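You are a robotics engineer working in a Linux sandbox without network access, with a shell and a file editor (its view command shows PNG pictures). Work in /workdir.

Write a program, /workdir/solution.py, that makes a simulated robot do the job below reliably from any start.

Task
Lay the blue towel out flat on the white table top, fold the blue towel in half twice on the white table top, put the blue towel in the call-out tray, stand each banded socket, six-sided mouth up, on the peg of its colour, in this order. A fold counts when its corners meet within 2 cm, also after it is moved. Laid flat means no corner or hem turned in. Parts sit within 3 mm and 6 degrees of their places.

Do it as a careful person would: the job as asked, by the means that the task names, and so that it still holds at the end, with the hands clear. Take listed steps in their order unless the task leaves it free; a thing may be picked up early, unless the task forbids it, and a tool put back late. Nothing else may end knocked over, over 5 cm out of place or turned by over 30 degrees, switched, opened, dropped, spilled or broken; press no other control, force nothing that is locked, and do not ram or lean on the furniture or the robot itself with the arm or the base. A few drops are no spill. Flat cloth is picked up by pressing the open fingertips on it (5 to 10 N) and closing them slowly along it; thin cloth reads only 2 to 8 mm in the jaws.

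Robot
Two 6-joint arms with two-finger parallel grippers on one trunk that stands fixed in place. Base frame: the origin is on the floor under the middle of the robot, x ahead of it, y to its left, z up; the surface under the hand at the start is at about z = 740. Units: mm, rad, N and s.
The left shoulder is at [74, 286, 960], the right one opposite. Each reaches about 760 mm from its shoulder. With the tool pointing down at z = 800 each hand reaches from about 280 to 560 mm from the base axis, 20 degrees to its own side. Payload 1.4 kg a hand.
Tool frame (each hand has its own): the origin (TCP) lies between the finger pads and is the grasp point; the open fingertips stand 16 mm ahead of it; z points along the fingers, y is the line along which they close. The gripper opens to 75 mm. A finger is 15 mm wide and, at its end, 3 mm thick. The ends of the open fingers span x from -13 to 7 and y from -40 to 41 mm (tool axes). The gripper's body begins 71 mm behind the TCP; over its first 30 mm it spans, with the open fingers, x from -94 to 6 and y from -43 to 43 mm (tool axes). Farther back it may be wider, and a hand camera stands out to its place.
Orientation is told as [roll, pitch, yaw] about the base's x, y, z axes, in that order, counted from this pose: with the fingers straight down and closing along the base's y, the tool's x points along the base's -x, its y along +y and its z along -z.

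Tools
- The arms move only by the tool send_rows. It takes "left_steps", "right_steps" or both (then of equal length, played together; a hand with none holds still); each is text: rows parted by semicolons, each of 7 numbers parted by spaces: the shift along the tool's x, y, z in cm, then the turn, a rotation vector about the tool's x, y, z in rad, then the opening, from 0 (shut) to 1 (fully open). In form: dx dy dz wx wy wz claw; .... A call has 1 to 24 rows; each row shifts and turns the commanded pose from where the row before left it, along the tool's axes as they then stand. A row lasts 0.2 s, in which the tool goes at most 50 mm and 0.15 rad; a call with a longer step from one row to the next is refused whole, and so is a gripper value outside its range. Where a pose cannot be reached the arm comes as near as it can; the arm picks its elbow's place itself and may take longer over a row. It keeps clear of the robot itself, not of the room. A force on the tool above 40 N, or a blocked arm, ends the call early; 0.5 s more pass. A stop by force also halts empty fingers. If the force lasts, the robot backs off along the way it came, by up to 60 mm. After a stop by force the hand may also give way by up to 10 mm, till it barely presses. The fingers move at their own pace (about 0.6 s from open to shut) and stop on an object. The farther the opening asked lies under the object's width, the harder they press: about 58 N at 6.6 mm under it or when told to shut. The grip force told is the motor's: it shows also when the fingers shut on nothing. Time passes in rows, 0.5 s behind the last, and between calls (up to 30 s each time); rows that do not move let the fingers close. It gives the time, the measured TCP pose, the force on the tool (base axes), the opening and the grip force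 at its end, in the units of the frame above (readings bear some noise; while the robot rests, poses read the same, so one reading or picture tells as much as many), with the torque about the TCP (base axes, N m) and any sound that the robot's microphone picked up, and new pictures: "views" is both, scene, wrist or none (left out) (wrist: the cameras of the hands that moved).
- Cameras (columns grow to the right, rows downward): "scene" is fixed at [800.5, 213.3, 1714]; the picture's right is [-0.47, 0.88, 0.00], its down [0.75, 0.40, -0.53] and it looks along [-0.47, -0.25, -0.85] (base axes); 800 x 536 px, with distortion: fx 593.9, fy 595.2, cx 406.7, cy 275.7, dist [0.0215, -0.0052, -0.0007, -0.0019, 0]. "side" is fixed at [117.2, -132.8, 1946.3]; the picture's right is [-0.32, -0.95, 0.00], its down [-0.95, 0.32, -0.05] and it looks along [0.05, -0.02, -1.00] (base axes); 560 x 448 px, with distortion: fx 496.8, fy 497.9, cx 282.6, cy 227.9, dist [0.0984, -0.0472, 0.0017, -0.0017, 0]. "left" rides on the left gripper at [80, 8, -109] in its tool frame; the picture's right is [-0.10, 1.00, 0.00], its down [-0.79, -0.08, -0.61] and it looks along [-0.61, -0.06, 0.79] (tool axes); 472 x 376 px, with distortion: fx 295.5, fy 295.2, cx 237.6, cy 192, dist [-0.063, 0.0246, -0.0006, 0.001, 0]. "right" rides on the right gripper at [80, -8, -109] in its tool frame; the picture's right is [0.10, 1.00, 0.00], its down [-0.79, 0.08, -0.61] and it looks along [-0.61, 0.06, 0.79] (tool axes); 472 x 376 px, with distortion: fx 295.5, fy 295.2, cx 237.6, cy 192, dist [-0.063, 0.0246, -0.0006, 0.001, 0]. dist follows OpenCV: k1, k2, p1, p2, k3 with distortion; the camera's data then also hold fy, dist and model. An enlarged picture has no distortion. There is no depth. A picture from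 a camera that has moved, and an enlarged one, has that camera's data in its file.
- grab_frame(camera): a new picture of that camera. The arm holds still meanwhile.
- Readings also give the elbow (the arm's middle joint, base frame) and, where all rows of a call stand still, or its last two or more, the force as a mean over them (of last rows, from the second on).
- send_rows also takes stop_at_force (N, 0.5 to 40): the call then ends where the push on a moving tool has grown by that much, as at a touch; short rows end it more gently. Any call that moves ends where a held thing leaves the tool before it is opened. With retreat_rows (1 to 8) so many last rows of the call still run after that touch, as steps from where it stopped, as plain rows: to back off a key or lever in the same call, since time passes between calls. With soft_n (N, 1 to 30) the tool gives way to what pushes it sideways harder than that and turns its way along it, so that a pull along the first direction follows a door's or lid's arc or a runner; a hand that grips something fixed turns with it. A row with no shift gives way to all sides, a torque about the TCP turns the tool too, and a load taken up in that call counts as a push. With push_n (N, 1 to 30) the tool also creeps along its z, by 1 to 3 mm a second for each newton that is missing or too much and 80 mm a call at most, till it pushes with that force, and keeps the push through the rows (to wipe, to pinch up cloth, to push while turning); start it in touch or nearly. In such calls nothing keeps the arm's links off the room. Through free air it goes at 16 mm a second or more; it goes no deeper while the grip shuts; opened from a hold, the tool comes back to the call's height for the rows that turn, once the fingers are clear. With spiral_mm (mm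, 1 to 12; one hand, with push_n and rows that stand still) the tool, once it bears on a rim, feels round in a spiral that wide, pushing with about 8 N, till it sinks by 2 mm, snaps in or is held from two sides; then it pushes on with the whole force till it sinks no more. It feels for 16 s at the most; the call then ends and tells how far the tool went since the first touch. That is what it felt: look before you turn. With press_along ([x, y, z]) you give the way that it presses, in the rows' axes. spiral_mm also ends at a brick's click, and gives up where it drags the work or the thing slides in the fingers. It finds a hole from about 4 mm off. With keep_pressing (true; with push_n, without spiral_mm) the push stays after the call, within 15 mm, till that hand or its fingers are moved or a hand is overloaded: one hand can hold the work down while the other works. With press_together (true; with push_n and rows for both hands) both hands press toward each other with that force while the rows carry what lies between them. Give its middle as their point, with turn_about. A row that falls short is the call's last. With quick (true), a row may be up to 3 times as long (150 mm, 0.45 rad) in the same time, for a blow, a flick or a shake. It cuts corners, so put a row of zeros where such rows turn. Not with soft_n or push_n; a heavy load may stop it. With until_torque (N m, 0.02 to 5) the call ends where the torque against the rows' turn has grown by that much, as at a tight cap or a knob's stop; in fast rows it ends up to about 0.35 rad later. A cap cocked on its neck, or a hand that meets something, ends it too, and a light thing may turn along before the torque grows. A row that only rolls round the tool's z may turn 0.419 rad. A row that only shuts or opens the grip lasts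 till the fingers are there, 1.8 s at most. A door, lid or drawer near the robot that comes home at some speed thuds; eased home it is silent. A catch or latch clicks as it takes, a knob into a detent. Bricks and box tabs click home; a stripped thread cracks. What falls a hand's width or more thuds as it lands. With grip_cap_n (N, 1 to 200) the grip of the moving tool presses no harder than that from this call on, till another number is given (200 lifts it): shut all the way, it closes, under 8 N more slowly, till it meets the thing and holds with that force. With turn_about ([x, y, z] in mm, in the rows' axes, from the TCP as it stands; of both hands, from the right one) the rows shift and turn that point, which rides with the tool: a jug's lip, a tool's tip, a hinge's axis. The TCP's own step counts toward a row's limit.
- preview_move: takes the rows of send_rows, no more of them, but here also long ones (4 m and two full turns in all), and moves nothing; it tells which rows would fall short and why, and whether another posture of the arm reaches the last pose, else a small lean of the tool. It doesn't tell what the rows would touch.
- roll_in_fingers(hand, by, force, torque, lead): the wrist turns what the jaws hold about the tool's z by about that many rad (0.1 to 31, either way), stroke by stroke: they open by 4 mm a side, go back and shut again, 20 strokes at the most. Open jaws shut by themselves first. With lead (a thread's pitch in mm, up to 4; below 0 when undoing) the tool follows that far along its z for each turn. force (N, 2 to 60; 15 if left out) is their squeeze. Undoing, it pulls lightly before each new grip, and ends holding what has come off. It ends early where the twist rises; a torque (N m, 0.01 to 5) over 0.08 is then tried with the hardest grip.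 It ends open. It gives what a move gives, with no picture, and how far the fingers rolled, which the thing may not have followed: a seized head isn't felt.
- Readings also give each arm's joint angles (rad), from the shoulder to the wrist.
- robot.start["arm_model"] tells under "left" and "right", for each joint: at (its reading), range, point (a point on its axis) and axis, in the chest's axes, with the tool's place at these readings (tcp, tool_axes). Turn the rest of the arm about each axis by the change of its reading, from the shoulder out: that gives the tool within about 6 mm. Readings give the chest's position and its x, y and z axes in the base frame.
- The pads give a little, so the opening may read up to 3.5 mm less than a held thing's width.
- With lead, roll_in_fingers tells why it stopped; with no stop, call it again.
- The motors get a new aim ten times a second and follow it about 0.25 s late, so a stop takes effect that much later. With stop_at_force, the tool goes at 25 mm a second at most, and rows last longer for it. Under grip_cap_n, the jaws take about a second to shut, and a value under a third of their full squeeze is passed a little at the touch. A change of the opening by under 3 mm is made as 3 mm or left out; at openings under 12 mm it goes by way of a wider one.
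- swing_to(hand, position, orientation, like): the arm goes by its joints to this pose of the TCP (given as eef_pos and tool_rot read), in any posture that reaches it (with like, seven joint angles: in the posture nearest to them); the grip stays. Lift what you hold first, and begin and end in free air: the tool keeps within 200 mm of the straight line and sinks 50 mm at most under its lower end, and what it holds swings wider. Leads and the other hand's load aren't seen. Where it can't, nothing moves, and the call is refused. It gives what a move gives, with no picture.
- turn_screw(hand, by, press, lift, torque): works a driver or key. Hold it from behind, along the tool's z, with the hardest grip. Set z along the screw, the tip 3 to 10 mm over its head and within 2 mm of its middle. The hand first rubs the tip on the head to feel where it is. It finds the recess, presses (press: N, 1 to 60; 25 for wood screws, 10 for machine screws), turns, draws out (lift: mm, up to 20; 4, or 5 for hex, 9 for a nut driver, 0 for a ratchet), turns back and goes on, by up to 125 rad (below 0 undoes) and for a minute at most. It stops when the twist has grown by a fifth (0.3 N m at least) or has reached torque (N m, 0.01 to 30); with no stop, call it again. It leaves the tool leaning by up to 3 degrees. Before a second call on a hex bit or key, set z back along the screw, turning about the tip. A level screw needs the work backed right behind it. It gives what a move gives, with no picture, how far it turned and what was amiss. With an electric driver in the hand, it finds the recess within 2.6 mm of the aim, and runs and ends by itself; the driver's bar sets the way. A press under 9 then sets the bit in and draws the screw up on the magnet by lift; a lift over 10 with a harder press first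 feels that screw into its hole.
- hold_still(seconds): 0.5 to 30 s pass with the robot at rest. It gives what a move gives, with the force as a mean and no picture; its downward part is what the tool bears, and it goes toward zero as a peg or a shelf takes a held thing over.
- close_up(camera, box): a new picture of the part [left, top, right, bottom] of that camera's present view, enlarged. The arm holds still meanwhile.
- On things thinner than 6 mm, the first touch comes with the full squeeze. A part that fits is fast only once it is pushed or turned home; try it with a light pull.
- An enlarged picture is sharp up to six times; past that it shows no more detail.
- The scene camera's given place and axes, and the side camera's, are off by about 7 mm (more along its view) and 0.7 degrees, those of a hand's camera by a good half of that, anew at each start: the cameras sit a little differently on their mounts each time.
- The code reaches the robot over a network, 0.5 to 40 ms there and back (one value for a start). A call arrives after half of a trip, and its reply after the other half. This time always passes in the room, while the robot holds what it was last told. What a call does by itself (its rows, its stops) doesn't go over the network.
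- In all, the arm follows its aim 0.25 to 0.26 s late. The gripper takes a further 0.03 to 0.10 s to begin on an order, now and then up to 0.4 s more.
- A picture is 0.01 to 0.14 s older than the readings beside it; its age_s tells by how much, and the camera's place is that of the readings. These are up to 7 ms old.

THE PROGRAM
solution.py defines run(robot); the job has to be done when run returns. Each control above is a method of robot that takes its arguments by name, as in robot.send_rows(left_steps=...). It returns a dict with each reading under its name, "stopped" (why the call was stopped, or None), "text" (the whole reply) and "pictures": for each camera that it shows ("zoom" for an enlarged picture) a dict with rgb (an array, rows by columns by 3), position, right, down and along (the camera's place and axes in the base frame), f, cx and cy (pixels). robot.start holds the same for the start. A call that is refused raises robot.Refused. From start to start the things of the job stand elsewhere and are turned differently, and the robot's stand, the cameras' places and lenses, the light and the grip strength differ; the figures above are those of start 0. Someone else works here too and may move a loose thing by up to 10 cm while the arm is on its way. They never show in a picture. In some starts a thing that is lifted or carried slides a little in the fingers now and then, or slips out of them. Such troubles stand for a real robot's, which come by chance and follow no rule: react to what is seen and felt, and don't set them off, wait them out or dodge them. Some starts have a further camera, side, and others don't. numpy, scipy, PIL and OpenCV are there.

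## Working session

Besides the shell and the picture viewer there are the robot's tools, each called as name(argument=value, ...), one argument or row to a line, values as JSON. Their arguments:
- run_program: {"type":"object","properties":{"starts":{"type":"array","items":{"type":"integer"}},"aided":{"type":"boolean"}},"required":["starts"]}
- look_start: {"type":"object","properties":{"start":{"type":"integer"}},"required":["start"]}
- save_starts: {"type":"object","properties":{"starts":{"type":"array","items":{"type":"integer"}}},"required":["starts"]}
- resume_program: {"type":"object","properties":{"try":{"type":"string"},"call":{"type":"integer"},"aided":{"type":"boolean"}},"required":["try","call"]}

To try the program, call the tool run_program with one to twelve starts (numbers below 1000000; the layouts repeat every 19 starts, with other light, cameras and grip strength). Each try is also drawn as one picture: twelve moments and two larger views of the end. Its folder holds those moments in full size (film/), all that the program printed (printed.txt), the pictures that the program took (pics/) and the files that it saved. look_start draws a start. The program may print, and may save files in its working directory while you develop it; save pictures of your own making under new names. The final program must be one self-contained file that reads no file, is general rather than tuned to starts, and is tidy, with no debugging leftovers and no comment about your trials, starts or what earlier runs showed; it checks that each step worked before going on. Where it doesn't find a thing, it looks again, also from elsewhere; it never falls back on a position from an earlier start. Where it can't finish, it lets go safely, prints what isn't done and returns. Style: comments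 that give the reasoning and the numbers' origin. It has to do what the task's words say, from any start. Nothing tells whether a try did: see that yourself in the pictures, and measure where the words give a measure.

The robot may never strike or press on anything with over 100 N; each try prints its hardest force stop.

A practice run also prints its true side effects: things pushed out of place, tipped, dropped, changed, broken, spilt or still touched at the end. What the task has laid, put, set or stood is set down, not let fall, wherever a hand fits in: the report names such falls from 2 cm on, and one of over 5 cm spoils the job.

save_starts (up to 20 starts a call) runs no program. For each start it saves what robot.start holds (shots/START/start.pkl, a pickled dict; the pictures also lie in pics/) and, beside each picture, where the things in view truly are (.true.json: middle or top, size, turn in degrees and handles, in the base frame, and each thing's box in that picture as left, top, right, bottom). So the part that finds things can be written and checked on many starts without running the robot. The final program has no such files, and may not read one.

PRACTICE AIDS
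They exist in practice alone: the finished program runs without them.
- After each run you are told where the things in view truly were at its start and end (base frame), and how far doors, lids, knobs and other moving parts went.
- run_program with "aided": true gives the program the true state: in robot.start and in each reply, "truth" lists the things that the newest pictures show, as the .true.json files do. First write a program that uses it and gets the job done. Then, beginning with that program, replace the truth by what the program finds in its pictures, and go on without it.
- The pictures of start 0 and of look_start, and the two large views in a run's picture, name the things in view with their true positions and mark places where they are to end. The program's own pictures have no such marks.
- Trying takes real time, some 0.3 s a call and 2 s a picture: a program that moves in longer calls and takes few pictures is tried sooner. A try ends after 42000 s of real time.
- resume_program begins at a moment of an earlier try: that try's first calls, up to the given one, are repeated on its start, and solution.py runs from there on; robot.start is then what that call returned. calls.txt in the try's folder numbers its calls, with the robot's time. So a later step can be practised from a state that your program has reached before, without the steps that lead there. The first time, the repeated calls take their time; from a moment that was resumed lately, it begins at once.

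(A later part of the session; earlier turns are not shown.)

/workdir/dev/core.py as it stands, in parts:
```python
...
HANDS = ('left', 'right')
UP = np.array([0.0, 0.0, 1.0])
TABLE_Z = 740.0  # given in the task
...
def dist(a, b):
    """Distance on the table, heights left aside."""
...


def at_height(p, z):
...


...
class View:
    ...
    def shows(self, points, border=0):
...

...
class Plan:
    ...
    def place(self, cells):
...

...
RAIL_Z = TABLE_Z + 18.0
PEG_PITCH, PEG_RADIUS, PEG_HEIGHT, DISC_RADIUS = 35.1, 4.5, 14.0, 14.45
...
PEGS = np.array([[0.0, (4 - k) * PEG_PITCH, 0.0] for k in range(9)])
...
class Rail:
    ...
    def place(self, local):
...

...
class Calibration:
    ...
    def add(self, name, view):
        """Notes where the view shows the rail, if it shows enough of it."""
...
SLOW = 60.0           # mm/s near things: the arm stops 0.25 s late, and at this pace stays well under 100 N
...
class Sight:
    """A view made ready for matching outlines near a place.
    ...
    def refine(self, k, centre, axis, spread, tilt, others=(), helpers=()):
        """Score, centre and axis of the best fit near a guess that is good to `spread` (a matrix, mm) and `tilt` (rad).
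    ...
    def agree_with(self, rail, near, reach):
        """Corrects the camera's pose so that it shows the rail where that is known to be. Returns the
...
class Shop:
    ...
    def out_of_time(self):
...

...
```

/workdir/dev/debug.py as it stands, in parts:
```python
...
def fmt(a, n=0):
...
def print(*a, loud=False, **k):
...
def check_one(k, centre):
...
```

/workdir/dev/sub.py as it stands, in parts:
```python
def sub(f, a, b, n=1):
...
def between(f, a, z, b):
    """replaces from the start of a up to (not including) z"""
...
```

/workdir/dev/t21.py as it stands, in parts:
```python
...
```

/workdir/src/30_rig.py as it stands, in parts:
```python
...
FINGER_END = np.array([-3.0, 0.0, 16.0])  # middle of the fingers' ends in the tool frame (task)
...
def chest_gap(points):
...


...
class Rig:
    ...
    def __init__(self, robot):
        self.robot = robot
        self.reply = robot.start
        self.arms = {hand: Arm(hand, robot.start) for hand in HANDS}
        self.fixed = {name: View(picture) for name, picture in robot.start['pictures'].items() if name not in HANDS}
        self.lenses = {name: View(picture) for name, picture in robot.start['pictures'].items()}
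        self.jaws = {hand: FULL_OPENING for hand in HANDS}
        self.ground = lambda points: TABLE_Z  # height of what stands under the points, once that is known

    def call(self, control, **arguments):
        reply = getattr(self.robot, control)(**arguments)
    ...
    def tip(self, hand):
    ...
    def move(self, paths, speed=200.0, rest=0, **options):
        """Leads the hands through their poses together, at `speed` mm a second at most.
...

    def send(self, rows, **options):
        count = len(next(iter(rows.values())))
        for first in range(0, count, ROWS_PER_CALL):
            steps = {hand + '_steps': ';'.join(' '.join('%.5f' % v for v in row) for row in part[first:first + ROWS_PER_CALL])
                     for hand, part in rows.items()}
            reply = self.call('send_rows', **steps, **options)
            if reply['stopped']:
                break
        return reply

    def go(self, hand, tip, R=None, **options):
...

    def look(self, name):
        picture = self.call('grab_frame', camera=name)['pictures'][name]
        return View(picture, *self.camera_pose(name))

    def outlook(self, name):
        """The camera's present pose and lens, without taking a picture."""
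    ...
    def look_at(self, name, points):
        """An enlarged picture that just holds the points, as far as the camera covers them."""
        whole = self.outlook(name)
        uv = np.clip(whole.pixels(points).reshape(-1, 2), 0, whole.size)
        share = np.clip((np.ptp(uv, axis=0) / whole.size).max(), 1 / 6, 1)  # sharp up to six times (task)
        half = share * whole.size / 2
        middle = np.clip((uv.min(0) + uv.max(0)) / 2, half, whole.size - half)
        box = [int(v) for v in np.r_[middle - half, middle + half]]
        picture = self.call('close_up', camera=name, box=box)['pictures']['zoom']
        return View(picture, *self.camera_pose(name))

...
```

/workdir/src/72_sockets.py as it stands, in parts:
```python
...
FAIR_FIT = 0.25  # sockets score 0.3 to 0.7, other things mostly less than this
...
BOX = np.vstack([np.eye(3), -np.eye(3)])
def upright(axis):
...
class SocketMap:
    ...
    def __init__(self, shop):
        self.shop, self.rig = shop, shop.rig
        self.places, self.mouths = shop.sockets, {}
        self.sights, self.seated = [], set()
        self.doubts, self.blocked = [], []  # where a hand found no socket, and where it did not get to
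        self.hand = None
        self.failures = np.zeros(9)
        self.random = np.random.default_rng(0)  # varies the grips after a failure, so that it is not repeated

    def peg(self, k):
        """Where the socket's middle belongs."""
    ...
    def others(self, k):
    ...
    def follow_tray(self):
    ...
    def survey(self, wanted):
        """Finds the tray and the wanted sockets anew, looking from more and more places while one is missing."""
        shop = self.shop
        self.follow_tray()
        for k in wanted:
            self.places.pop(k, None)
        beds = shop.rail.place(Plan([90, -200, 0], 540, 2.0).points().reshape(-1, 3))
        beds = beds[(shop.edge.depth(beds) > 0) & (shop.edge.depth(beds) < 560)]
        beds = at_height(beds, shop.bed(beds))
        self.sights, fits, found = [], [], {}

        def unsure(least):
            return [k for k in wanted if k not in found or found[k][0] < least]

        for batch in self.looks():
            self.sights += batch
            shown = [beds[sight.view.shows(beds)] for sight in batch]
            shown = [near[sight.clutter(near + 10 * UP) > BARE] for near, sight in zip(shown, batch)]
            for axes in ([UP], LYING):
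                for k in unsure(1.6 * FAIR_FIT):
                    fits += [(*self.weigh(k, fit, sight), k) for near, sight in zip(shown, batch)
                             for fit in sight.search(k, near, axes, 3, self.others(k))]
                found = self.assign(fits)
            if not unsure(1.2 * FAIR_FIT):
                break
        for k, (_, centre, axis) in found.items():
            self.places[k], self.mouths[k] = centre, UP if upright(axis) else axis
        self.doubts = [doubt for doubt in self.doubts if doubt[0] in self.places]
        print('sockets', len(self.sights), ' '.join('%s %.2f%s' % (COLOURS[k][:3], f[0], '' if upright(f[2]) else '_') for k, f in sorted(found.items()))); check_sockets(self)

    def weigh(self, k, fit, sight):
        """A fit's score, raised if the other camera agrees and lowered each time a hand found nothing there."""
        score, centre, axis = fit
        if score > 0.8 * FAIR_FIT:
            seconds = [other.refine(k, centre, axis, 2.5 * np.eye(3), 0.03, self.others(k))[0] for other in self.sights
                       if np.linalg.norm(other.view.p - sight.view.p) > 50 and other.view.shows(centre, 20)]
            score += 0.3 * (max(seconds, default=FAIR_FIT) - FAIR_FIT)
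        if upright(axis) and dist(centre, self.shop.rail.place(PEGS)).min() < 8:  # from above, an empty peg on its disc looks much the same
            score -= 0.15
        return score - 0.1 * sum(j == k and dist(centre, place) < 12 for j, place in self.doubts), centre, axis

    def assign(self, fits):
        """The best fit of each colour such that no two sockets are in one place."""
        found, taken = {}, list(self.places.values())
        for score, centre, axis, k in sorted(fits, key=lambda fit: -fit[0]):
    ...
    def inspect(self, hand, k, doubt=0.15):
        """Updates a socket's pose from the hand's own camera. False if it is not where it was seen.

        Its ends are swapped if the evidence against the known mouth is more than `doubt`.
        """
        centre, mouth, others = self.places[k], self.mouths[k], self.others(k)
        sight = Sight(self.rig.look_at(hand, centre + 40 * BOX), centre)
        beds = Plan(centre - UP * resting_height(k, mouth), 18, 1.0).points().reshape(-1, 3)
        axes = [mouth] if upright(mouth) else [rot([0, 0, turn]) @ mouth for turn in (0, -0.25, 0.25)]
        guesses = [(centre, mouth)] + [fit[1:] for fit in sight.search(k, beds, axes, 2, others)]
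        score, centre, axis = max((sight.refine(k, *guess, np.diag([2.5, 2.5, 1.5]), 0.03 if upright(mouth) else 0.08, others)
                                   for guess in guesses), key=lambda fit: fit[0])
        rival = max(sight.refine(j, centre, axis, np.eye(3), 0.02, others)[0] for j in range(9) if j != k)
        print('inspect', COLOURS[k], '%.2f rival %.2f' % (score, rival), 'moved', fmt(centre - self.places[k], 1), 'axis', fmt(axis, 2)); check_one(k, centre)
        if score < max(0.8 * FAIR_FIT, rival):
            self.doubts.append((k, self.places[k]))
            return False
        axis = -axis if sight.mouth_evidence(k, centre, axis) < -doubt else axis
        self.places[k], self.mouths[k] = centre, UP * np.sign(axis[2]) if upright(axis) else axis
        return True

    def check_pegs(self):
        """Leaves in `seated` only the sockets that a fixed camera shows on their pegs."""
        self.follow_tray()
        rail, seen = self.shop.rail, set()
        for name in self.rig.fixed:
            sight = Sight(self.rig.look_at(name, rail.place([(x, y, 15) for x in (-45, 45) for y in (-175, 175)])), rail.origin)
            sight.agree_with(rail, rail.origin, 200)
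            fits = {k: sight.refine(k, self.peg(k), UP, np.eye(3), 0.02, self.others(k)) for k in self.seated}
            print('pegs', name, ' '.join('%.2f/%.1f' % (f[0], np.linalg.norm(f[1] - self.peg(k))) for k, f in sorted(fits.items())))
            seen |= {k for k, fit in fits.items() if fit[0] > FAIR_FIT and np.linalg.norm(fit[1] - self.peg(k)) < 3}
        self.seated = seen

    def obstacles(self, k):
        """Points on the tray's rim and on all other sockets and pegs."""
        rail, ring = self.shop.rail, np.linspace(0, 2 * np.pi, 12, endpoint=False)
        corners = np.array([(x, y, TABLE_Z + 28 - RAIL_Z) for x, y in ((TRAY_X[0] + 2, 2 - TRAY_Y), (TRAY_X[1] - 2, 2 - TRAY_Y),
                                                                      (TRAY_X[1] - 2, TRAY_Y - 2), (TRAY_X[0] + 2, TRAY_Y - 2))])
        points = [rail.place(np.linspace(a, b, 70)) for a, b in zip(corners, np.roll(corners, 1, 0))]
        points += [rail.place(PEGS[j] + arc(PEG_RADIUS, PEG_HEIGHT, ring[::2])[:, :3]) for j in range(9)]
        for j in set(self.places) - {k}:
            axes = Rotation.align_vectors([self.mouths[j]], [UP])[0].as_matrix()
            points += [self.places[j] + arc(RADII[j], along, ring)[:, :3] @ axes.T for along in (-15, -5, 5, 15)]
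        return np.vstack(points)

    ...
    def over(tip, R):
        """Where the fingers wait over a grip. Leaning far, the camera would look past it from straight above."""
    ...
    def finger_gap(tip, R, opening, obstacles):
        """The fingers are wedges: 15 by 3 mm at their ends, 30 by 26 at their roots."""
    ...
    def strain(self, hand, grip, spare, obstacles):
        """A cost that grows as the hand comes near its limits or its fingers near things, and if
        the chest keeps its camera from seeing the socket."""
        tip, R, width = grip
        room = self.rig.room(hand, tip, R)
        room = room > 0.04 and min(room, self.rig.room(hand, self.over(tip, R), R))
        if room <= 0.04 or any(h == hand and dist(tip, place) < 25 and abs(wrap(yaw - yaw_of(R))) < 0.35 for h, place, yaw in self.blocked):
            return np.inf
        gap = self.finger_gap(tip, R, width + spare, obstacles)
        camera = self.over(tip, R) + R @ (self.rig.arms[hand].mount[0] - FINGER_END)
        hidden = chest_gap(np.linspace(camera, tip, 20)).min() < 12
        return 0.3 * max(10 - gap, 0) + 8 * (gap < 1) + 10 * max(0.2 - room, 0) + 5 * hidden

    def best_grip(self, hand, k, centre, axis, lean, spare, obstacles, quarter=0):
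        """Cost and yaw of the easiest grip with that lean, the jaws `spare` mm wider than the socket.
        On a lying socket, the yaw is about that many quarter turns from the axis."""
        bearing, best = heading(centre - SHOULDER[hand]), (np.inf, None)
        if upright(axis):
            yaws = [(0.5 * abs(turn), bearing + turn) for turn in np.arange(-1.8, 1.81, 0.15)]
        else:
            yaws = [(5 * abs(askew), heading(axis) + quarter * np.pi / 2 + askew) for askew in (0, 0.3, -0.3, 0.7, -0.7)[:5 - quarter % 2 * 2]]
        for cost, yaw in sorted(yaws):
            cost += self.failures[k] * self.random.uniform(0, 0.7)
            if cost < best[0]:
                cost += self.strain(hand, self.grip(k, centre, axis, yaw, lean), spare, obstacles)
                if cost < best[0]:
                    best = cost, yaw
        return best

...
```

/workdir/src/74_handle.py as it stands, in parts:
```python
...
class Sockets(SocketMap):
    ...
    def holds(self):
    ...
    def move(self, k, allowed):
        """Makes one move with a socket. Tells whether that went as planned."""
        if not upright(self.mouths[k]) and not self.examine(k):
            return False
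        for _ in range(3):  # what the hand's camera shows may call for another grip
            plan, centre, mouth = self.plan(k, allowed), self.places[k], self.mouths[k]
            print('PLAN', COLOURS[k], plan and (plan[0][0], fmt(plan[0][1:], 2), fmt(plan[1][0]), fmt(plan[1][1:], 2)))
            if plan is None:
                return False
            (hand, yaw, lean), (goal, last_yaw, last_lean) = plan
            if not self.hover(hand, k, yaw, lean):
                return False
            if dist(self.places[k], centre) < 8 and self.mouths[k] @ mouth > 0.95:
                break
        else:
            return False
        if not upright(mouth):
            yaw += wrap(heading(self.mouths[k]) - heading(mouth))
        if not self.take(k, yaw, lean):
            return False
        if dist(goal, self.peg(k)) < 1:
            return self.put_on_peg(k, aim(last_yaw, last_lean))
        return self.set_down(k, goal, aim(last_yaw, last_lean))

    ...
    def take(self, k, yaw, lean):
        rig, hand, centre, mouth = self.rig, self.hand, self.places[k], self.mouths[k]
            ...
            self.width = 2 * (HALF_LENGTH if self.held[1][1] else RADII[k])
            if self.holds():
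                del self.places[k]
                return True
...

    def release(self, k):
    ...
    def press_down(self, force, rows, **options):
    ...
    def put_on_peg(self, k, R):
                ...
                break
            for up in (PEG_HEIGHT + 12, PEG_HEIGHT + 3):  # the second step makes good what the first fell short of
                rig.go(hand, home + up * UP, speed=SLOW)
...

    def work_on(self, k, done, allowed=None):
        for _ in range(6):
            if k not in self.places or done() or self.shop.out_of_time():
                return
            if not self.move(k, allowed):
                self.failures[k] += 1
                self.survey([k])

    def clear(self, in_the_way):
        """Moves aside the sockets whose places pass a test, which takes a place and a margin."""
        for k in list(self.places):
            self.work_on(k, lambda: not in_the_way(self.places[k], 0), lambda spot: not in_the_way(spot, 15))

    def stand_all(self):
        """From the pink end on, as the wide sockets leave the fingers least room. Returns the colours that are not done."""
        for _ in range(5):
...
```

```bash
cd /workdir && cat src/50_outline.py dev/debug.py dev/p29.py dev/p24.py
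```

```text
# ----------------------------------------------------------------------------------------------
# The towel's outline on the table
# ----------------------------------------------------------------------------------------------

TOWEL_LONG, TOWEL_SHORT = 432.0, 294.0  # measured on the flat towel
TOWEL_DIAGONAL = np.hypot(TOWEL_LONG, TOWEL_SHORT)
TOWEL_AREA = TOWEL_LONG * TOWEL_SHORT
CLOTH_Z = TABLE_Z + 2.0


def balanced(view, blur):
    """The picture's logarithm, without the colour cast that its grey parts show."""
    light = np.log(cv2.GaussianBlur(view.rgb.astype(np.float32), (0, 0), blur) + 6)
    cast = light - light[..., 2:]
    grey = (np.abs(cast) < [0.35, 0.2, 1]).all(-1) & (light[..., 1] > np.log(50))
    return light - np.median(cast[grey], 0) if grey.any() else light


def blueness(view):
    """About 0.5 on the towel, 0.25 in its sheen and 0 on the table."""
    r, g, b = np.moveaxis(balanced(view, 0.7), -1, 0)
    return np.minimum(0.55 * (b - r), 1.2 * (b - g))


class Corner:
    """A point that juts out of the outline. `trust` tells how much it looks like a true corner."""

    def __init__(self, point, sides, trust):
        self.point, self.sides, self.trust = point, sides, trust


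class Outline:
    """The blue patch nearest to a place, as one view shows it on the table."""

    def __init__(self, view, near, half, tray, least_area=8000.0):
        self.view = view
        self.plan = Plan(at_height(near, CLOTH_Z), half, 1.0)
        points = self.plan.points()
        values = view.sample(points, blueness(view))
        blue = cv2.morphologyEx(np.uint8((np.nan_to_num(values) > 0.17) & ~tray(points)), cv2.MORPH_OPEN, np.ones((3, 3), np.uint8))
        patches = [c[:, 0] for c in cv2.findContours(blue, cv2.RETR_EXTERNAL, cv2.CHAIN_APPROX_NONE)[0]
                   if cv2.contourArea(c) > least_area]
        self.found = bool(patches)
        if not self.found:
            return
        patch = min(patches, key=lambda c: dist(self.plan.place(c), near).min())
        self.mask = cv2.fillPoly(np.zeros_like(blue), [patch], 1)
        self.depths = cv2.distanceTransform(np.pad(self.mask, 1), cv2.DIST_L2, 5)[1:-1, 1:-1]
        self.area = float(self.mask.sum())
        rim = self.plan.place(patch)
        length = np.r_[0, np.cumsum(dist(rim, np.roll(rim, -1, 0)))]
        closed = np.vstack([rim, rim[:1]])
        self.rim = np.stack([np.interp(np.arange(0, length[-1], 1.05), length, c) for c in closed.T], 1)  # about 1 mm apart
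        self.middle = self.plan.place(np.argwhere(self.mask).mean(0)[::-1])

    def depth(self, points):
        """How far inside the outline the points lie."""
        cells = self.plan.cells(points)
        return ndimage.map_coordinates(self.depths, [cells[..., 1], cells[..., 0]], order=1)

    def extreme(self, direction):
        return self.rim[(self.rim @ direction).argmax()]

    def corners(self):
        """A true corner is a sharp right angle between straight hems; the end of a fold seldom is."""
        rim = ndimage.gaussian_filter1d(self.rim, 1.0, axis=0, mode='wrap')
        before, after = np.roll(rim, 22, 0) - rim, np.roll(rim, -22, 0) - rim
        angle = np.arccos(np.clip((before * after).sum(1) / np.linalg.norm(before, axis=1) / np.linalg.norm(after, axis=1), -1, 1))
        tips = np.flatnonzero((angle == ndimage.minimum_filter1d(angle, 35, mode='wrap')) & (angle < 2.5)
                              & (self.depth(rim + (before + after) / 3) > 0.5))
        corners = []
        for tip in tips:
            lines = [rim[(tip + way * np.arange(5, 36)) % len(rim)] for way in (-1, 1)]
            sides = [unit(line[-8:].mean(0) - line[:8].mean(0)) for line in lines]
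            bow = sum(np.cross(line - line.mean(0), side)[:, 2].std() for line, side in zip(lines, sides))
            along = np.linalg.lstsq(np.stack([sides[0], -sides[1]], 1), lines[1].mean(0) - lines[0].mean(0), rcond=None)[0]
            apex = lines[0].mean(0) + along[0] * sides[0]
            blunt = dist(apex, self.rim).min()
            skew = np.degrees(np.arcsin(np.clip(sides[0] @ sides[1], -1, 1)))
            trust = 1 / (1 + (skew / 14) ** 2 + (bow / 1.5) ** 2 + (blunt / 4) ** 2)
            corners.append(Corner(apex if blunt < 4 else rim[tip], sides, trust))
        return corners

    def hem_evidence(self, corner, held):
        """The share of the way from a corner to a held one along which a hem can be followed.

        A hem shows as the outline, or as a thin dark line where it lies on cloth; under cloth it does not show.
        """
        way = unit(at_height(held - corner, 0))
        along, across = np.arange(0, dist(held, corner) - 110), np.arange(-60.0, 61)  # the grip crumples the rest
        points = corner + along[:, None, None] * way + across[:, None] * np.cross(UP, way)
        light = np.log(10 + np.nan_to_num(self.view.sample(points))[..., 2])
        line = ndimage.gaussian_filter(light, (2.5, 1.5), order=(0, 2))
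        depth = self.depth(points)
        grain = np.median(np.abs(line[depth > 5])) + 1e-6 if (depth > 5).any() else 1.0
        shown = np.where(depth > 5, np.clip(line / grain / 3 - 0.7, 0, 1), depth > 0)
        best = np.where(np.abs(across) < 8, 0.0, -np.inf)
        for row in shown[:len(shown) // 4 * 4].reshape(-1, 4, len(across)).mean(1):  # the path may veer by 2 mm in 4
            best = row + ndimage.grey_dilation(best, structure=-0.12 * np.abs(np.arange(-2, 3)))
        return best.max() / (len(along) // 4)

    def rectangle(self, along):
        """Where the hems of a four-sided outline meet. The first side runs nearest to `along`, and the
        third corner lies to the left of it."""
        box = at_height(cv2.boxPoints(cv2.minAreaRect(self.rim[:, :2].astype(np.float32))), CLOTH_Z)
        if np.cross(box[1] - box[0], box[2] - box[1])[2] < 0:
            box = box[::-1]
        box = np.roll(box, -np.argmax([unit(b - a) @ along for a, b in zip(box, np.roll(box, -1, 0))]), 0)
        corners = []
        for k, corner in enumerate(box):
            ways = unit(box[k - 1] - corner), unit(box[(k + 1) % 4] - corner)
            u, v = ((self.rim - corner) @ way for way in ways)
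            hems = u[(v > 20) & (v < 75) & (u < v)], v[(u > 20) & (u < 75) & (v < u)]
            corners.append(corner + sum(way * (np.median(hem) if len(hem) else 0) for way, hem in zip(ways, hems)))
        return np.array(corners)

    def pinch_spot(self, near, R, opening, inset, free):
        """The spot nearest to a point where both fingertips stand `inset` inside the cloth, or None."""
        spots = Plan(at_height(near, CLOTH_Z), 100, 2.0).points().reshape(-1, 3)
        half = R[:, 1] * (opening + 3) / 2  # a fingertip is 3 mm thick and 15 wide
        wide = np.cross(R[:, 1], UP) * 7.5
        spots = spots[np.minimum.reduce([self.depth(spots + k * half + j * wide) for k in (-1, 0, 1) for j in (-1, 1)]) >= inset]
        behind = -R[:, 2] * 35 / -R[2, 2]  # where the fingers pass the height of a socket
        spots = spots[np.all([free(spots + k * half + j * behind) for k in (-1, 1) for j in (0, 1)], 0)]
        return spots[dist(spots, near).argmin()] if len(spots) else None

    def as_seen(self, spot, view, clear):
        """Where a hand's camera shows a spot of this outline, or None if the towel has been moved."""
        rim = ndimage.gaussian_filter1d(self.rim, 3.0, axis=0, mode='wrap')
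        normals = np.cross(np.roll(rim, -4, 0) - np.roll(rim, 4, 0), UP)[::4]
        rim, normals = rim[::4], normals / np.linalg.norm(normals, axis=1, keepdims=True)
        normals *= np.sign(np.mean(self.depth(rim - 4 * normals) - self.depth(rim + 4 * normals)))
        across = np.arange(-20, 20.1, 0.5)
        lines = rim[:, None] + normals[:, None] * across[:, None]
        shown = clear(lines).all(1) & (dist(rim, view.p) < 1.8 * (view.p[2] - CLOTH_Z))  # flatter sights are too unsure
        if shown.sum() < 20:
            return None
        rim, normals = rim[shown], normals[shown]
        profiles = np.nan_to_num(view.sample(lines[shown], blueness(view)))
        offset, fall = peak_of(-ndimage.gaussian_filter1d(profiles, 2.0, order=1, axis=1), across)
        found, nadir = rim + normals * offset[:, None], at_height(view.p, CLOTH_Z)
        spread = np.array([8.0, 8.0, 0.02, 0.025])  # shift, turn, and scale from an error in the camera's height

        def misfit(x):
            placed = spot + (rim - spot) @ rot([0, 0, x[2]]).T + [x[0], x[1], 0]
            return np.r_[((nadir + (placed - nadir) * (1 + x[3]) - found) * normals).sum(1) * (fall > 0.01) / 2, x / spread]

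        fit = least_squares(misfit, np.zeros(4), loss='soft_l1', x_scale=spread)
        agree = (np.abs(fit.fun[:-4]) < 2) & (fall > 0.01)
        print('as_seen', fmt(fit.x, 3), len(agree), '%.2f' % agree.mean())
        return spot + [fit.x[0], fit.x[1], 0] if agree.mean() > 0.6 else None


def lowest_point(views, held, clear_of_fingers):
    """The lowest point of the cloth that hangs from `held`, carved from a hand camera's views, or None.

    A single view gives no depth; the cloth is then taken to hang straight under the hand.
    """
    cell = 3.0
    points = Plan(at_height(held, 0), 135, cell).points() + np.arange(held[2] - 545, held[2] - 110, cell)[:, None, None, None] * UP
    cloth, seen = np.ones(points.shape[:-1], bool), 0
    for view in views:
        # The tip is often pale with sheen. So is a window, but not in the same place from all sides.
        blue = view.sample(points, cv2.dilate(np.float32(blueness(view) > 0.11), np.ones((5, 5), np.uint8)))
        clear = clear_of_fingers(view, points)
        cloth &= ~clear | (blue > 0.5)
        seen = seen + clear
    if len(views) == 1:
        cloth &= np.abs((points - held) @ unit(at_height(held - views[0].p, 0))) < 6
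    parts, count = ndimage.label(cloth & (seen >= min(len(views), 3)), np.ones((3, 3, 3)))
    if not count:
        return None
    sizes = np.bincount(parts.ravel())
    towel = points[(parts > 0) & (sizes[parts] > 0.1 * sizes[1:].max())]
    bottom = towel[:, 2].min()
    tip = towel[towel[:, 2].argmin()]
    return at_height(towel[(towel[:, 2] < bottom + 20) & (dist(towel, tip) < 25)].mean(0), bottom + cell)


# ---- dev only ----
import time, pickle
np.set_printoptions(suppress=True, linewidth=200)
def fmt(a, n=0):
    a = np.round(np.asarray(a, float), n)
    return str((a.astype(int) if n == 0 else a).tolist()).replace(' ', '')
import builtins
_log = open('log.txt', 'w') if __name__ != 'offline' else None
def print(*a, loud=False, **k):
    builtins.print(*a, file=_log, flush=True, **k)
    if loud: builtins.print(*a, **k)
class Dbg:
    cal = None
    truth = {}; n = 0; verbose = True; views = []; t0 = time.time(); rig = None
_call = Rig.call
def _dcall(self, control, **a):
    t = time.time(); r = _call(self, control, **a); Dbg.n += 1; Dbg.rig = self
    for th in r.get('truth') or []:
        Dbg.truth[th['name'] + ('_bay' if th['name'] == 'call-out tray' and 'top' in th else '')] = th
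    if control == 'send_rows' and (Dbg.verbose or r['stopped']):
        hs = [h for h in HANDS if h + '_steps' in a]
        print('  #%d t%.0f' % (Dbg.n, r['clock']), 'r%d' % (a[hs[0] + '_steps'].count(';') + 1), ' | '.join('%s %s F%s o%.1f g%.0f' % (h[0], fmt(self.tip(h)), fmt(r[h + '_force']), r[h + '_opening'], r[h + '_gripper_force']) for h in hs), (r['stopped'] or '')[:110])
    return r
Rig.call = _dcall
def _keep(f):
    def g(self, name, *a):
        v = f(self, name, *a)
        Dbg.views.append(dict(n=Dbg.n, name=name, p=v.p, R=v.R, pic={k: x for k, x in v.picture.items() if k != 'rgb'}, poses={h: self.pose(h) for h in HANDS}, truth=dict(Dbg.truth), corners=true_corners(False) if Dbg.cal and Dbg.cal.rail and 'call-out tray_bay' in Dbg.truth else None, opening={h: self.opening(h) for h in HANDS}))
        v.n = Dbg.n; cv2.imwrite('v%03d_%s.png' % (Dbg.n, name), v.rgb[..., ::-1])
        pickle.dump(Dbg.views, open('views.pkl', 'wb'))
        return v
    return g
Rig.look = _keep(Rig.look); Rig.look_at = _keep(Rig.look_at)
def true_corners(show=True):
    t = Dbg.truth.get('blue towel')
    if t is None: return None
    c = mine(t['own_corners'])
    if show: print('     towel', fmt(c), t['lies_open'], 'top', t['top_z'], 'apart', fmt(sorted(np.linalg.norm(c[i] - c[j]) for i in range(4) for j in range(i)), 0)[1:-1].split(',')[1::4])
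    return c
def mine(p):
    T = Dbg.truth['call-out tray_bay']; Q = rot([0, 0, np.radians(T['yaw'] + 90)])
    return Dbg.cal.rail.place((np.asarray(p, float) - T['top']) @ Q + BAY_CENTRE)
_ci = Calibration.__init__
def _dci(self, rig):
    _ci(self, rig); Dbg.cal = self
    for th in rig.robot.start.get('truth') or []:
        Dbg.truth[th['name'] + ('_bay' if th['name'] == 'call-out tray' and 'top' in th else '')] = th
Calibration.__init__ = _dci
def save_state(rig, cal, **more):
    pickle.dump(dict(arms={h: (a.error, a.mount) for h, a in rig.arms.items()}, fixed={n: (v.picture, v.p, v.R) for n, v in rig.fixed.items()},
        lenses={n: v.picture for n, v in rig.lenses.items()}, rail=(*cal.rail.origin[:2], cal.rail.yaw), truth=Dbg.truth, **more), open('state.pkl', 'wb'))
def load_state(robot, path, n=0):
    s = pickle.load(open(path, 'rb'))
    rig = Rig.__new__(Rig); rig.robot = robot; rig.reply = robot.start; rig.arms = {}
    for h in HANDS:
        a = Arm.__new__(Arm); a.hand = h; a.error, a.mount = s['arms'][h]; rig.arms[h] = a
    rig.fixed = {n: View(*v) for n, v in s['fixed'].items()}; rig.lenses = {n: View(p) for n, p in s['lenses'].items()}
    if robot.start is not None and 'left_opening' in robot.start:
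        rig.jaws = {h: 0.0 if robot.start[h + '_gripper_force'] > 3 else robot.start[h + '_opening'] for h in HANDS}
    Dbg.truth.update(s.get('truth', {})); cal = Calibration(rig); cal.rail = Rail(*s['rail']); Dbg.n = n; Dbg.rig = rig
    pickle.dump(s, open('state.pkl', 'wb'))
    return rig, cal, s
def restore(robot):
    """Claims the first queued experiment whose moment matches the clock."""
    import glob, os
    for f in sorted(glob.glob('/workdir/tmp/queue/*.pkl')):
        q = pickle.load(open(f, 'rb'))
        t = float(open('/workdir/runs/%s/calls.txt' % q['run']).read().split('\n')[q['call'] - 1].split()[1])
        if abs(t - robot.start['clock']) < 0.11:
            try: os.rename(f, f + '.done')
            except OSError: continue
            break
    else: raise SystemExit('nothing queued')
    rig, cal, s = load_state(robot, '/workdir/runs/%s/state.pkl' % q['run'], q['call'])
    shop = Shop.__new__(Shop); shop.rig, shop.rail = rig, cal.rail; rig.ground = shop.ground
    shop.edge = TableEdge.__new__(TableEdge); vars(shop.edge).update(s['edge'])
    shop.lane = Lane.__new__(Lane); vars(shop.lane).update(s['lane']); shop.sockets = {COLOURS.index(k) if isinstance(k, str) else k: p for k, p in s['sockets'].items()}; shop.bay_filling = 0.0
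    print('EXP', q, loud=True); Q.update(q)
    return rig, shop, q
def true_sockets(): return {COLOURS.index(k.split()[0]): mine(t['centre']) for k, t in Dbg.truth.items() if 'socket' in k}
def check_sockets(s):
    if not Dbg.truth: return
    T = true_sockets()
    print('   err', ' '.join('%s %s t%d' % (COLOURS[k][:3], fmt(s.places[k] - T[k]) if k in s.places else 'MISSING', Dbg.truth[COLOURS[k] + ' banded socket']['tilt']) for k in T if k not in s.places or np.linalg.norm(s.places[k] - T[k]) > 5 or Dbg.truth[COLOURS[k] + ' banded socket']['tilt'] > 5))
def check_one(k, centre):
    if Dbg.truth: print('   true', fmt(true_sockets()[k] - centre, 1), 't%d' % Dbg.truth[COLOURS[k] + ' banded socket']['tilt'], '#%d' % Dbg.n)
def check_held(k, move):
    if Dbg.truth: print('   would end off by', fmt(true_sockets()[k] + move - Dbg.cal.rail.place(PEGS[k]) - 15 * UP, 1))
_sv = Cloth.survey
def _dsv(self, **k):
    o = _sv(self, **k); print('survey at', Dbg.n, len(o)); true_corners(); return o
Cloth.survey = _dsv
Q = {}
def snap(t, what):
    rig = t.rig; c = np.mean([rig.tip(h) for h in HANDS if t.holds(h)] or [t.middle], 0)
    rig.look_at('scene', [at_height(c, z) + (x, y, 0) for x in (-200, 200) for y in (-260, 260) for z in (740, 850)]); print('SNAP', what, Dbg.n, end=''); true_corners()
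def guarded(f):
    import traceback
    def g(robot):
        try: f(robot)
        except Exception: traceback.print_exc(file=_log); print('CRASH', ' '.join(traceback.format_exc().split('\n')[-5:])[-300:], loud=True)
    return g
def report(shop):
    for k, p in sorted(true_sockets().items()):
        t = Dbg.truth[COLOURS[k] + ' banded socket']; e = p - Dbg.cal.rail.place(PEGS[k]) - 15 * UP
        if np.linalg.norm(e) > 3.5 or t['tilt'] > 3: print('RES', COLOURS[k], fmt(e), t['tilt'], loud=True)
    print('RES end t%.0f' % shop.rig.reply['clock'], 'cpu %.0f' % time.process_time(), loud=True)
@guarded
def run(robot):
    global TIME_LIMIT
    TIME_LIMIT = 750
    rig = Rig(robot); cal = Calibration(rig); Dbg.verbose = False
    cal.run(); shop = Shop(rig, cal); S = Sockets(shop)
    shop.lane = Lane(shop.rail, shop.edge, [])
    save_state(rig, cal, edge=vars(shop.edge), lane=vars(shop.lane), sockets=shop.sockets); print('calibrated at', Dbg.n)
    Dbg.verbose = True
    try:
        S.survey(range(9)); rng = np.random.default_rng(int(rig.tip('left')[0] * 1000 + abs(robot.start['left_eef_pos'][1]) * 10))
        for k, on_rail in zip(rng.permutation(9)[:2], (True, False)):   # practice: lay two sockets down
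            plan = k in S.places and S.plan(k, None)
            if not plan: continue
            (hand, yaw, lean), (goal, y2, l2) = plan
            if S.hover(hand, k, yaw, lean) and S.take(k, yaw, lean):
                spot = shop.rail.place([rng.uniform(-25, 15), rng.uniform(-130, 30), 0]) if on_rail else S.free_spots(k, shop.rail.place([-130, -200, 0]), None, 70)[0]
                y = heading(spot - SHOULDER[hand]) + rng.uniform(-.6, .6); l = lean + 0.8 if lean < 0.1 else lean - 0.7
                S.carry(k, spot, aim(y, l)); rig.go(hand, spot + 30 * UP, speed=SLOW); rig.set_jaws(hand, [50] * 4); rig.shift(hand, 80 * UP); print('DROPPED', COLOURS[k])
        print('RES left', S.stand_all(), fmt(S.failures), loud=True)
    except GiveUp as e: print(e, loud=True)
    rig.park(); rig.look('scene'); report(shop)
def metrics(what, t):
    c = true_corners(False); D = np.linalg.norm(c[:, None] - c, axis=-1)
    print('RES %-6s' % what, 't%.0f #%d' % (t.rig.reply['clock'], Dbg.n), 'open', Dbg.truth['blue towel']['lies_open'], 'd01 %.0f d23 %.0f d03 %.0f d12 %.0f d02 %.0f d13 %.0f' % (D[0, 1], D[2, 3], D[0, 3], D[1, 2], D[0, 2], D[1, 3]), loud=True)
    return D
def towel_round(t, o=None, k=0):
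    if k <= 0: o = t.lay_out(); metrics('flat', t)
    if k <= 1:
        if not t.fold_lengthwise(o): return print('RES fold1 failed', loud=True)
        o = t.survey()[0]; t.is_folded(o, (TOWEL_LONG, TOWEL_SHORT / 2), t.lane.side); D = metrics('fold1', t)
        if np.sort(D.ravel())[7] > 30: return
    if k <= 2:
        if not t.fold_across(o): return print('RES fold2 failed', loud=True)
        o = t.survey()[0]; t.is_folded(o, (TOWEL_LONG / 2, TOWEL_SHORT / 2), t.table_way[1]); D = metrics('fold2', t)
        if D.max() > 50: return
    if not t.put_in_tray(o): return print('RES tray failed', loud=True)
    o = t.survey()[0]; t.is_folded(o, (TOWEL_LONG / 2, TOWEL_SHORT / 2), t.shop.rail.R[:, 1]); metrics('tray', t)
def limit(t, seconds):
    survey = t.survey
    def limited(**k):
        o = survey(**k)
        if k.get('park', True) and t.rig.reply['clock'] > seconds and sys._getframe(1).f_code.co_name == 'lay_out' and not t.lies_flat(o[0]): raise GiveUp('time')
        return o
    t.survey = limited
import sys
def run(robot):
    if robot.start['clock'] > 1:
        rig, shop, q = restore(robot); t = Towel(shop); t.middle = true_corners(False).mean(0) if 'middle' not in q else np.array(q['middle'])
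        limit(t, rig.reply['clock'] + q.get('limit', 300))
        try: towel_round(t, t.survey()[0] if q.get('stage', 1) else None, q.get('stage', 1))
        except GiveUp as e: print(e, loud=True)
        return
    rig = Rig(robot); cal = Calibration(rig); Dbg.verbose = False
    cal.run(); shop = Shop(rig, cal); shop.sockets = true_sockets()
    shop.lane = Lane(shop.rail, shop.edge, shop.sockets.values())
    save_state(rig, cal, edge=vars(shop.edge), lane=vars(shop.lane), sockets=shop.sockets); print('calibrated at', Dbg.n)
    print('lane', fmt(shop.lane.origin), fmt(shop.lane.out, 2))
    Dbg.verbose = True
    t = Towel(shop); limit(t, 520)
    try:
        while True: towel_round(t); t.put_down()
    except GiveUp as e: print(e, loud=True)
```

```bash
cd /workdir && grep -h -A1 'folded?' runs/*/log.txt | grep -v '^--' | cut -c1-150 | tail -40; cat dev/sub.py; grep -n "def covers" -A8 src/40_rail.py; grep -n "rig.look\|rest=" src/40_rail.py
```

```text
folded? over [3,-1,3,1] blunt [1,2,5,4] area 1.021
fold2 0.0
folded? over [23,-4,-12,11] blunt [25,19,15,14] area 1.132
  #171 t320 r24 l [362,-161,860] F[3,-6,0] o75.0 g0 
folded? over [93,-6,21,-30] blunt [18,14,22,11] area 1.229
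folded? over [9,-25,32,0] blunt [12,23,14,4] area 1.222
  #171 t315 r22 l [340,-113,861] F[-4,5,-1] o75.0 g0 
folded? over [33,-29,22,-3] blunt [21,20,22,5] area 1.120
folded? over [10,17,10,5] blunt [6,19,3,2] area 1.119
folded? over [7,-3,3,19] blunt [8,4,6,10] area 1.081
folded? over [2,3,7,15] blunt [6,8,5,12] area 1.107
folded? over [5,3,1,-21] blunt [11,9,7,28] area 0.984
folded? over [1,2,3,7] blunt [14,4,5,7] area 1.048
folded? over [1,1,-1,-4] blunt [5,6,6,7] area 0.993
folded? over [1,2,-3,2] blunt [6,7,3,8] area 1.013
folded? over [1,1,2,4] blunt [1,5,4,7] area 1.031
folded? over [1,-5,-2,-3] blunt [2,2,3,1] area 0.987
  #152 t288 r24 l [345,98,884] F[-2,2,0] o74.8 g0 
folded? over [-1,7,1,8] blunt [8,6,5,4] area 1.058
REP final   x [2,-3,1,1] y [15,-4,-9,-3] spread 24
folded? over [4,1,2,3] blunt [12,4,10,3] area 1.019
REP final   x [8,-1,-5,-1] y [15,-3,-10,-1] spread 28
folded? over [0,6,2,0] blunt [3,4,5,3] area 1.038
REP final   x [-4,-4,3,4] y [10,-2,-6,-2] spread 17
folded? over [2,9,4,21] blunt [22,8,5,3] area 1.110
REP final   x [12,-6,-2,-4] y [21,-3,-11,-6] spread 35
folded? over [-1,7,4,9] blunt [10,7,5,2] area 1.068
REP final   x [4,-3,1,-1] y [8,0,-6,-2] spread 14
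def sub(f, a, b, n=1):
    f = '/workdir/src/' + f if '/' not in f else f
    s = open(f).read(); assert s.count(a) >= 1, (f, a[:60]); open(f, 'w').write(s.replace(a, b, n))
def between(f, a, z, b):
    """replaces from the start of a up to (not including) z"""
    f = '/workdir/src/' + f if '/' not in f else f
    s = open(f).read(); i = s.index(a); j = s.index(z, i + 1) if z else len(s); open(f, 'w').write(s[:i] + b + s[j:])
37:    def covers(self, points):
38-        """Which points lie on the rail, whose blue and purple discs could pass for cloth."""
39-        x, y, _ = np.moveaxis(self.local(points), -1, 0)
40-        return (np.abs(x) < 28) & (np.abs(y) < TRAY_Y - 25)
41-
42-    def seen_from(self, view):
43-        """The view with its pose told in the rail's frame."""
44-        return View(view.picture, self.local(view.p), self.R.T @ view.R)
45-
162:            self.add(name, self.rig.look_at(name, corners))
170:                yield self.rig.look(name)
173:                yield self.rig.look(hand)
223:            rig.move({hand: rig.way_to(hand, *pose)}, speed=240, rest=1)
224:            views.append(rig.look(hand))
```

```bash
cd /workdir && cat dev/t29.py | head -50; cat dev/t23.py | head -30; ls dev | tr '\n' ' '
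```

```text
from t23 import *
rng=np.random.default_rng(1)
class Fake:
    def clutter(self,p): return np.zeros(len(p))
for run in ('060_start1','060_start11','060_start5','060_start3'):
    V,s,shop=world(run); S=Sockets(shop); S.sights=[Fake()]; T=truth([v for v in V.values() if v.n>28][0],s); out=[]; t0=time.time()
    for trial in range(10):
        k=rng.integers(9); S.places.clear()
        for j in range(9): S.places[j]=S.peg(j) if j>k else T[COLOURS[j]]; S.mouths[j]=UP
        while True:
            c=shop.rail.place([rng.uniform(-170,80),rng.uniform(-200,150),0]); 
            if min(dist(c,p) for p in S.others(k))>32 and c[0]>175 and (dist(c,shop.rail.place(PEGS)).min()>16) and abs(shop.rail.local(c)[0]+42)>14: break
        S.mouths[k]=toward(rng.uniform(0,7)) if trial else -UP; S.places[k]=at_height(c,shop.bed(c)+resting_height(k,S.mouths[k])); r=fmt(shop.rail.local(c)[:2])
        for m in range(6):
            p=S.plan(k,None)
            if p is None: r+='X'; break
            (h,y,l),(g,y2,l2)=p; a=aim(y2,l2)@gripped(S.mouths[k],aim(y,l)); S.hand=h
            S.mouths[k]=UP*np.sign(a[2]) if abs(a[2])>.8 else unit(at_height(a,0)); S.places[k]=g; r+=h[0]+('%.2f'%np.arccos(min(a[2],1)) if a[2]>.8 and l!=l2 else '')
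            if dist(g,S.peg(k))<1: r+='.'; break
        out.append(r)
    print(run,'%.0fs'%(time.time()-t0),' '.join(out))
from t21 import *
import core, time, builtins
core.fmt = fmt; core.check_sockets = lambda s: None; core.check_one = lambda *a: None
def world(run):
    V = views(run); s = pickle.load(open('/workdir/runs/%s/state.pkl' % run, 'rb'))
    rig = Rig.__new__(Rig); rig.arms = {}
    for h in HANDS:
        a = Arm.__new__(Arm); a.hand = h; a.error, a.mount = s['arms'][h]; rig.arms[h] = a
    shop = Shop.__new__(Shop); shop.rig, shop.rail = rig, Rail(*s['rail']); rig.ground = shop.ground; shop.bay_filling = 0
    shop.edge = TableEdge.__new__(TableEdge); vars(shop.edge).update(s['edge']); shop.sockets = {}
    rig.park = lambda *a: None; shop.follow_tray = lambda: None
    return V, s, shop
if __name__ == '__main__':
  for run in ('059_start0', '059_start3', '059_start5', '059_start11'):
    V, s, shop = world(run); S = Sockets(shop)
    first = [v for v in V.values() if v.name in ('scene', 'side') and 25 < v.n < 42]
    for v in first: v.p = v.p + 4 * UP
    S.looks = lambda: iter([[Sight(v, v.on_level(v.size / 2, 750.)) for v in first]])
    t = time.time(); S.survey(); T = truth(first[-1], s); print(run, '%.1f s' % (time.time() - t), [fmt(S.places[k] - T[COLOURS[k]]) for k in sorted(S.places)])
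    t = time.time()
    for k in range(8, -1, -1):
        p = S.plan(k, None); print('  ', COLOURS[k][:3], p and (p[0][0][0] + fmt(p[0][1:], 1) + fmt(p[1][1], 1) + ('' if dist(p[1][0], S.peg(k)) < 1 else ' RELAY')), end=''); S.places[k] = S.peg(k)
    print('  %.1f s' % (time.time() - t), len(S.free_spots(0, [0, 0])))
cal1.py cal2.py cal3.py cal4.py core.py debug.py kin.py lg.sh lib0.py m.py off.py p10.py p11.py p12.py p13.py p14.py p15.py p16.py p17.py p18.py p19.py p20.py p21.py p22.py p23.py p24.py p25.py p26.py p27.py p28.py p29.py p30.py p31.py p6.py p7.py p8.py p9.py pc.py probe1.py probe2.py probe3.py probe4.py probe5.py q.py sheet.py snaps.sh sub.py t1.py t10.py t11.py t12.py t13.py t14.py t15.py t16.py t17.py t18.py t19.py t2.py t20.py t21.py t22.py t23.py t24.py t25.py t26.py t27.py t28.py t29.py t3.py t30.py t30b.sh t31.py t32.py t33.py t34.py t35.py t36.py t37.py t4.py t5.py t6.py t7.py t8.py t9.py tops.py zoomc.py 
```

```bash
cd /workdir/dev && cat > /tmp/e1.py <<'EOF'
from sub import *
# settle before hand pictures
sub('30_rig.py', """        self.ground = lambda points: TABLE_Z  # height of what stands under the points, once that is known
""", """        self.ground = lambda points: TABLE_Z  # height of what stands under the points, once that is known
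        self.at_rest = True
""")
sub('30_rig.py', """    def send(self, rows, **options):
        count = len(next(iter(rows.values())))
""", """    def send(self, rows, **options):
        count, self.at_rest = len(next(iter(rows.values()))), False
""")
sub('30_rig.py', """    def look(self, name):
""", """    def steady(self, name):
        \"\"\"A picture is older than the readings, so a hand's camera must be at rest for its pose to be known.\"\"\"
        if name in HANDS and not self.at_rest:
            self.call('hold_still', seconds=0.5)
            self.at_rest = True

    def look(self, name):
        self.steady(name)
""")
sub('30_rig.py', """        whole = self.outlook(name)
        uv =""", """        self.steady(name)
        whole = self.outlook(name)
        uv =""")
sub('/workdir/dev/debug.py', "rig.reply = robot.start; rig.arms = {}", "rig.reply = robot.start; rig.arms = {}; rig.at_rest = False")

# sockets
between('72_sockets.py', "        gap = self.finger_gap(tip, R, width + spare, obstacles)\n        camera", "    def best_grip", """        gap = self.finger_gap(tip, R, width + spare, obstacles)
        camera = self.over(tip, R) + R @ (self.rig.arms[hand].mount[0] - FINGER_END)
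        view = chest_gap(np.linspace(camera, at_height(tip, TABLE_Z + 8), 30)).min()
        return np.inf if view < 3 else 0.3 * max(10 - gap, 0) + 8 * (gap < 1) + 10 * max(0.2 - room, 0) + 0.4 * max(15 - view, 0)

""")
sub('72_sockets.py', """        self.sights, self.seated = [], set()
""", """        self.sights, self.seated = [], set()
        self.first_sights, self.first_places = [], []
""")
sub('72_sockets.py', """        self.doubts = [doubt for doubt in self.doubts if doubt[0] in self.places]
""", """        self.doubts = [doubt for doubt in self.doubts if doubt[0] in self.places]
        if not self.first_sights and not unsure(FAIR_FIT):
            self.first_sights, self.first_places = self.sights, list(self.places.values())
""")
between('72_sockets.py', "    def weigh(", "        if upright(axis) and dist(centre, self.shop.rail.place(PEGS))", """    def weigh(self, k, fit, sight):
        \"\"\"A fit's score, raised if the other camera agrees. It is lowered if the first survey shows
        the same where no socket stood, and each time a hand has found nothing there.\"\"\"
        score, centre, axis = fit

        def scores(sights, same_camera):
            return [other.refine(k, centre, axis, 2.5 * np.eye(3), 0.03, self.others(k))[0] for other in sights
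                    if (np.linalg.norm(other.view.p - sight.view.p) < 50) == same_camera and other.view.shows(centre, 20)]

        if score > 0.6 * FAIR_FIT:
            score += 0.3 * (max(scores(self.sights, False), default=FAIR_FIT) - FAIR_FIT)
            if all(dist(centre, place) > 15 for place in self.first_places):
                score += 0.12 - max(scores(self.first_sights, True), default=0.12)
""")
sub('72_sockets.py', """        if score < max(0.8 * FAIR_FIT, rival):
            self.doubts.append((k, self.places[k]))
            return False
""", """        if score < max(0.8 * FAIR_FIT, rival):
            self.doubts += [(k, self.places[k])] * bool(score < max(0.5 * FAIR_FIT, rival - 0.05) or self.failures[k] > 2)
            return False
""")
between('72_sockets.py', "    def check_pegs(", "    def obstacles(", """    def on_pegs(self, name, wanted):
        \"\"\"Those of the wanted sockets that a camera shows on their pegs, to the task's 3 mm.\"\"\"
        rail, pegs = self.shop.rail, np.array([self.peg(k) for k in wanted])
        sight = Sight(self.rig.look_at(name, pegs[:, None] + BOX * [35, 55, 25] @ rail.R.T), pegs.mean(0))
        sight.agree_with(rail, at_height(pegs.mean(0), RAIL_Z), 60 + dist(pegs, pegs.mean(0)).max())
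        fits = {k: sight.refine(k, peg, UP, 1.5 * np.eye(3), 0.02, self.others(k)) for k, peg in zip(wanted, pegs)}
        print('pegs', name, ' '.join('%d:%.2f/%.1f' % (k, f[0], np.linalg.norm(f[1] - self.peg(k))) for k, f in sorted(fits.items())))
        return {k for k, (score, centre, _) in fits.items() if score > 0.8 * FAIR_FIT and np.linalg.norm(centre - self.peg(k)) < 3}

    def check_pegs(self):
        \"\"\"A hand at work may have knocked a socket off its peg again.\"\"\"
        self.follow_tray()
        if self.seated:
            self.seated = set().union(*(self.on_pegs(name, sorted(self.seated)) for name in self.rig.fixed))

""")
between('74_handle.py', "            for up in (PEG_HEIGHT + 12, PEG_HEIGHT + 3):", "        if self.holds():\n            self.shop.follow_tray()", """            for _ in range(4):  # each step makes good what the last one fell short of
                rig.go(hand, home + (PEG_HEIGHT + 7) * UP, speed=SLOW, rest=1)
                if dist(rig.tip(hand), home) < 1.2:
                    break
            rig.go(hand, home + (PEG_HEIGHT + 2) * UP, speed=SLOW)
            print('  over', fmt(rig.tip(hand) - home, 1), _)
            for options in ({}, {'spiral_mm': 4})[:1 + (force > 5)]:
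                self.press_down(force, 4 if options else 10, **options)
                print('pressed', fmt(rig.tip(hand) - home, 1), options); check_one(k, self.peg(k))
                if self.holds() and rig.tip(hand)[2] < home[2] + PEG_HEIGHT / 2:
                    self.release(k)
                    self.places[k], self.mouths[k] = self.peg(k), UP
                    self.seated |= self.on_pegs(hand, [k])
                    return k in self.seated
""")
sub('74_handle.py', """        \"\"\"Makes one move with a socket. Tells whether that went as planned.\"\"\"""", """        \"\"\"Makes one move with a socket. Tells whether that went as planned; None if there is no move to make.\"\"\"""")
sub('74_handle.py', """            if plan is None:
                return False
            (hand, yaw""", """            if plan is None:
                self.doubts.append((k, centre))
                return None
            (hand, yaw""")
between('74_handle.py', "    def work_on(", "    def clear(", """    def work_on(self, k, done, allowed=None):
        for _ in range(6):
            if k not in self.places or done() or self.shop.out_of_time():
                return
            outcome = self.move(k, allowed)
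            if outcome is None:
                return
            if not outcome:
                self.failures[k] += 1
                self.survey([k])
                # It may have dropped home by itself.
                if k in self.places and dist(self.places[k], self.peg(k)) < 6 and upright(self.mouths[k]) and self.was_pressed_home(k):
                    self.seated.add(k)

""")
EOF
echo
```

```text
(no output)
```

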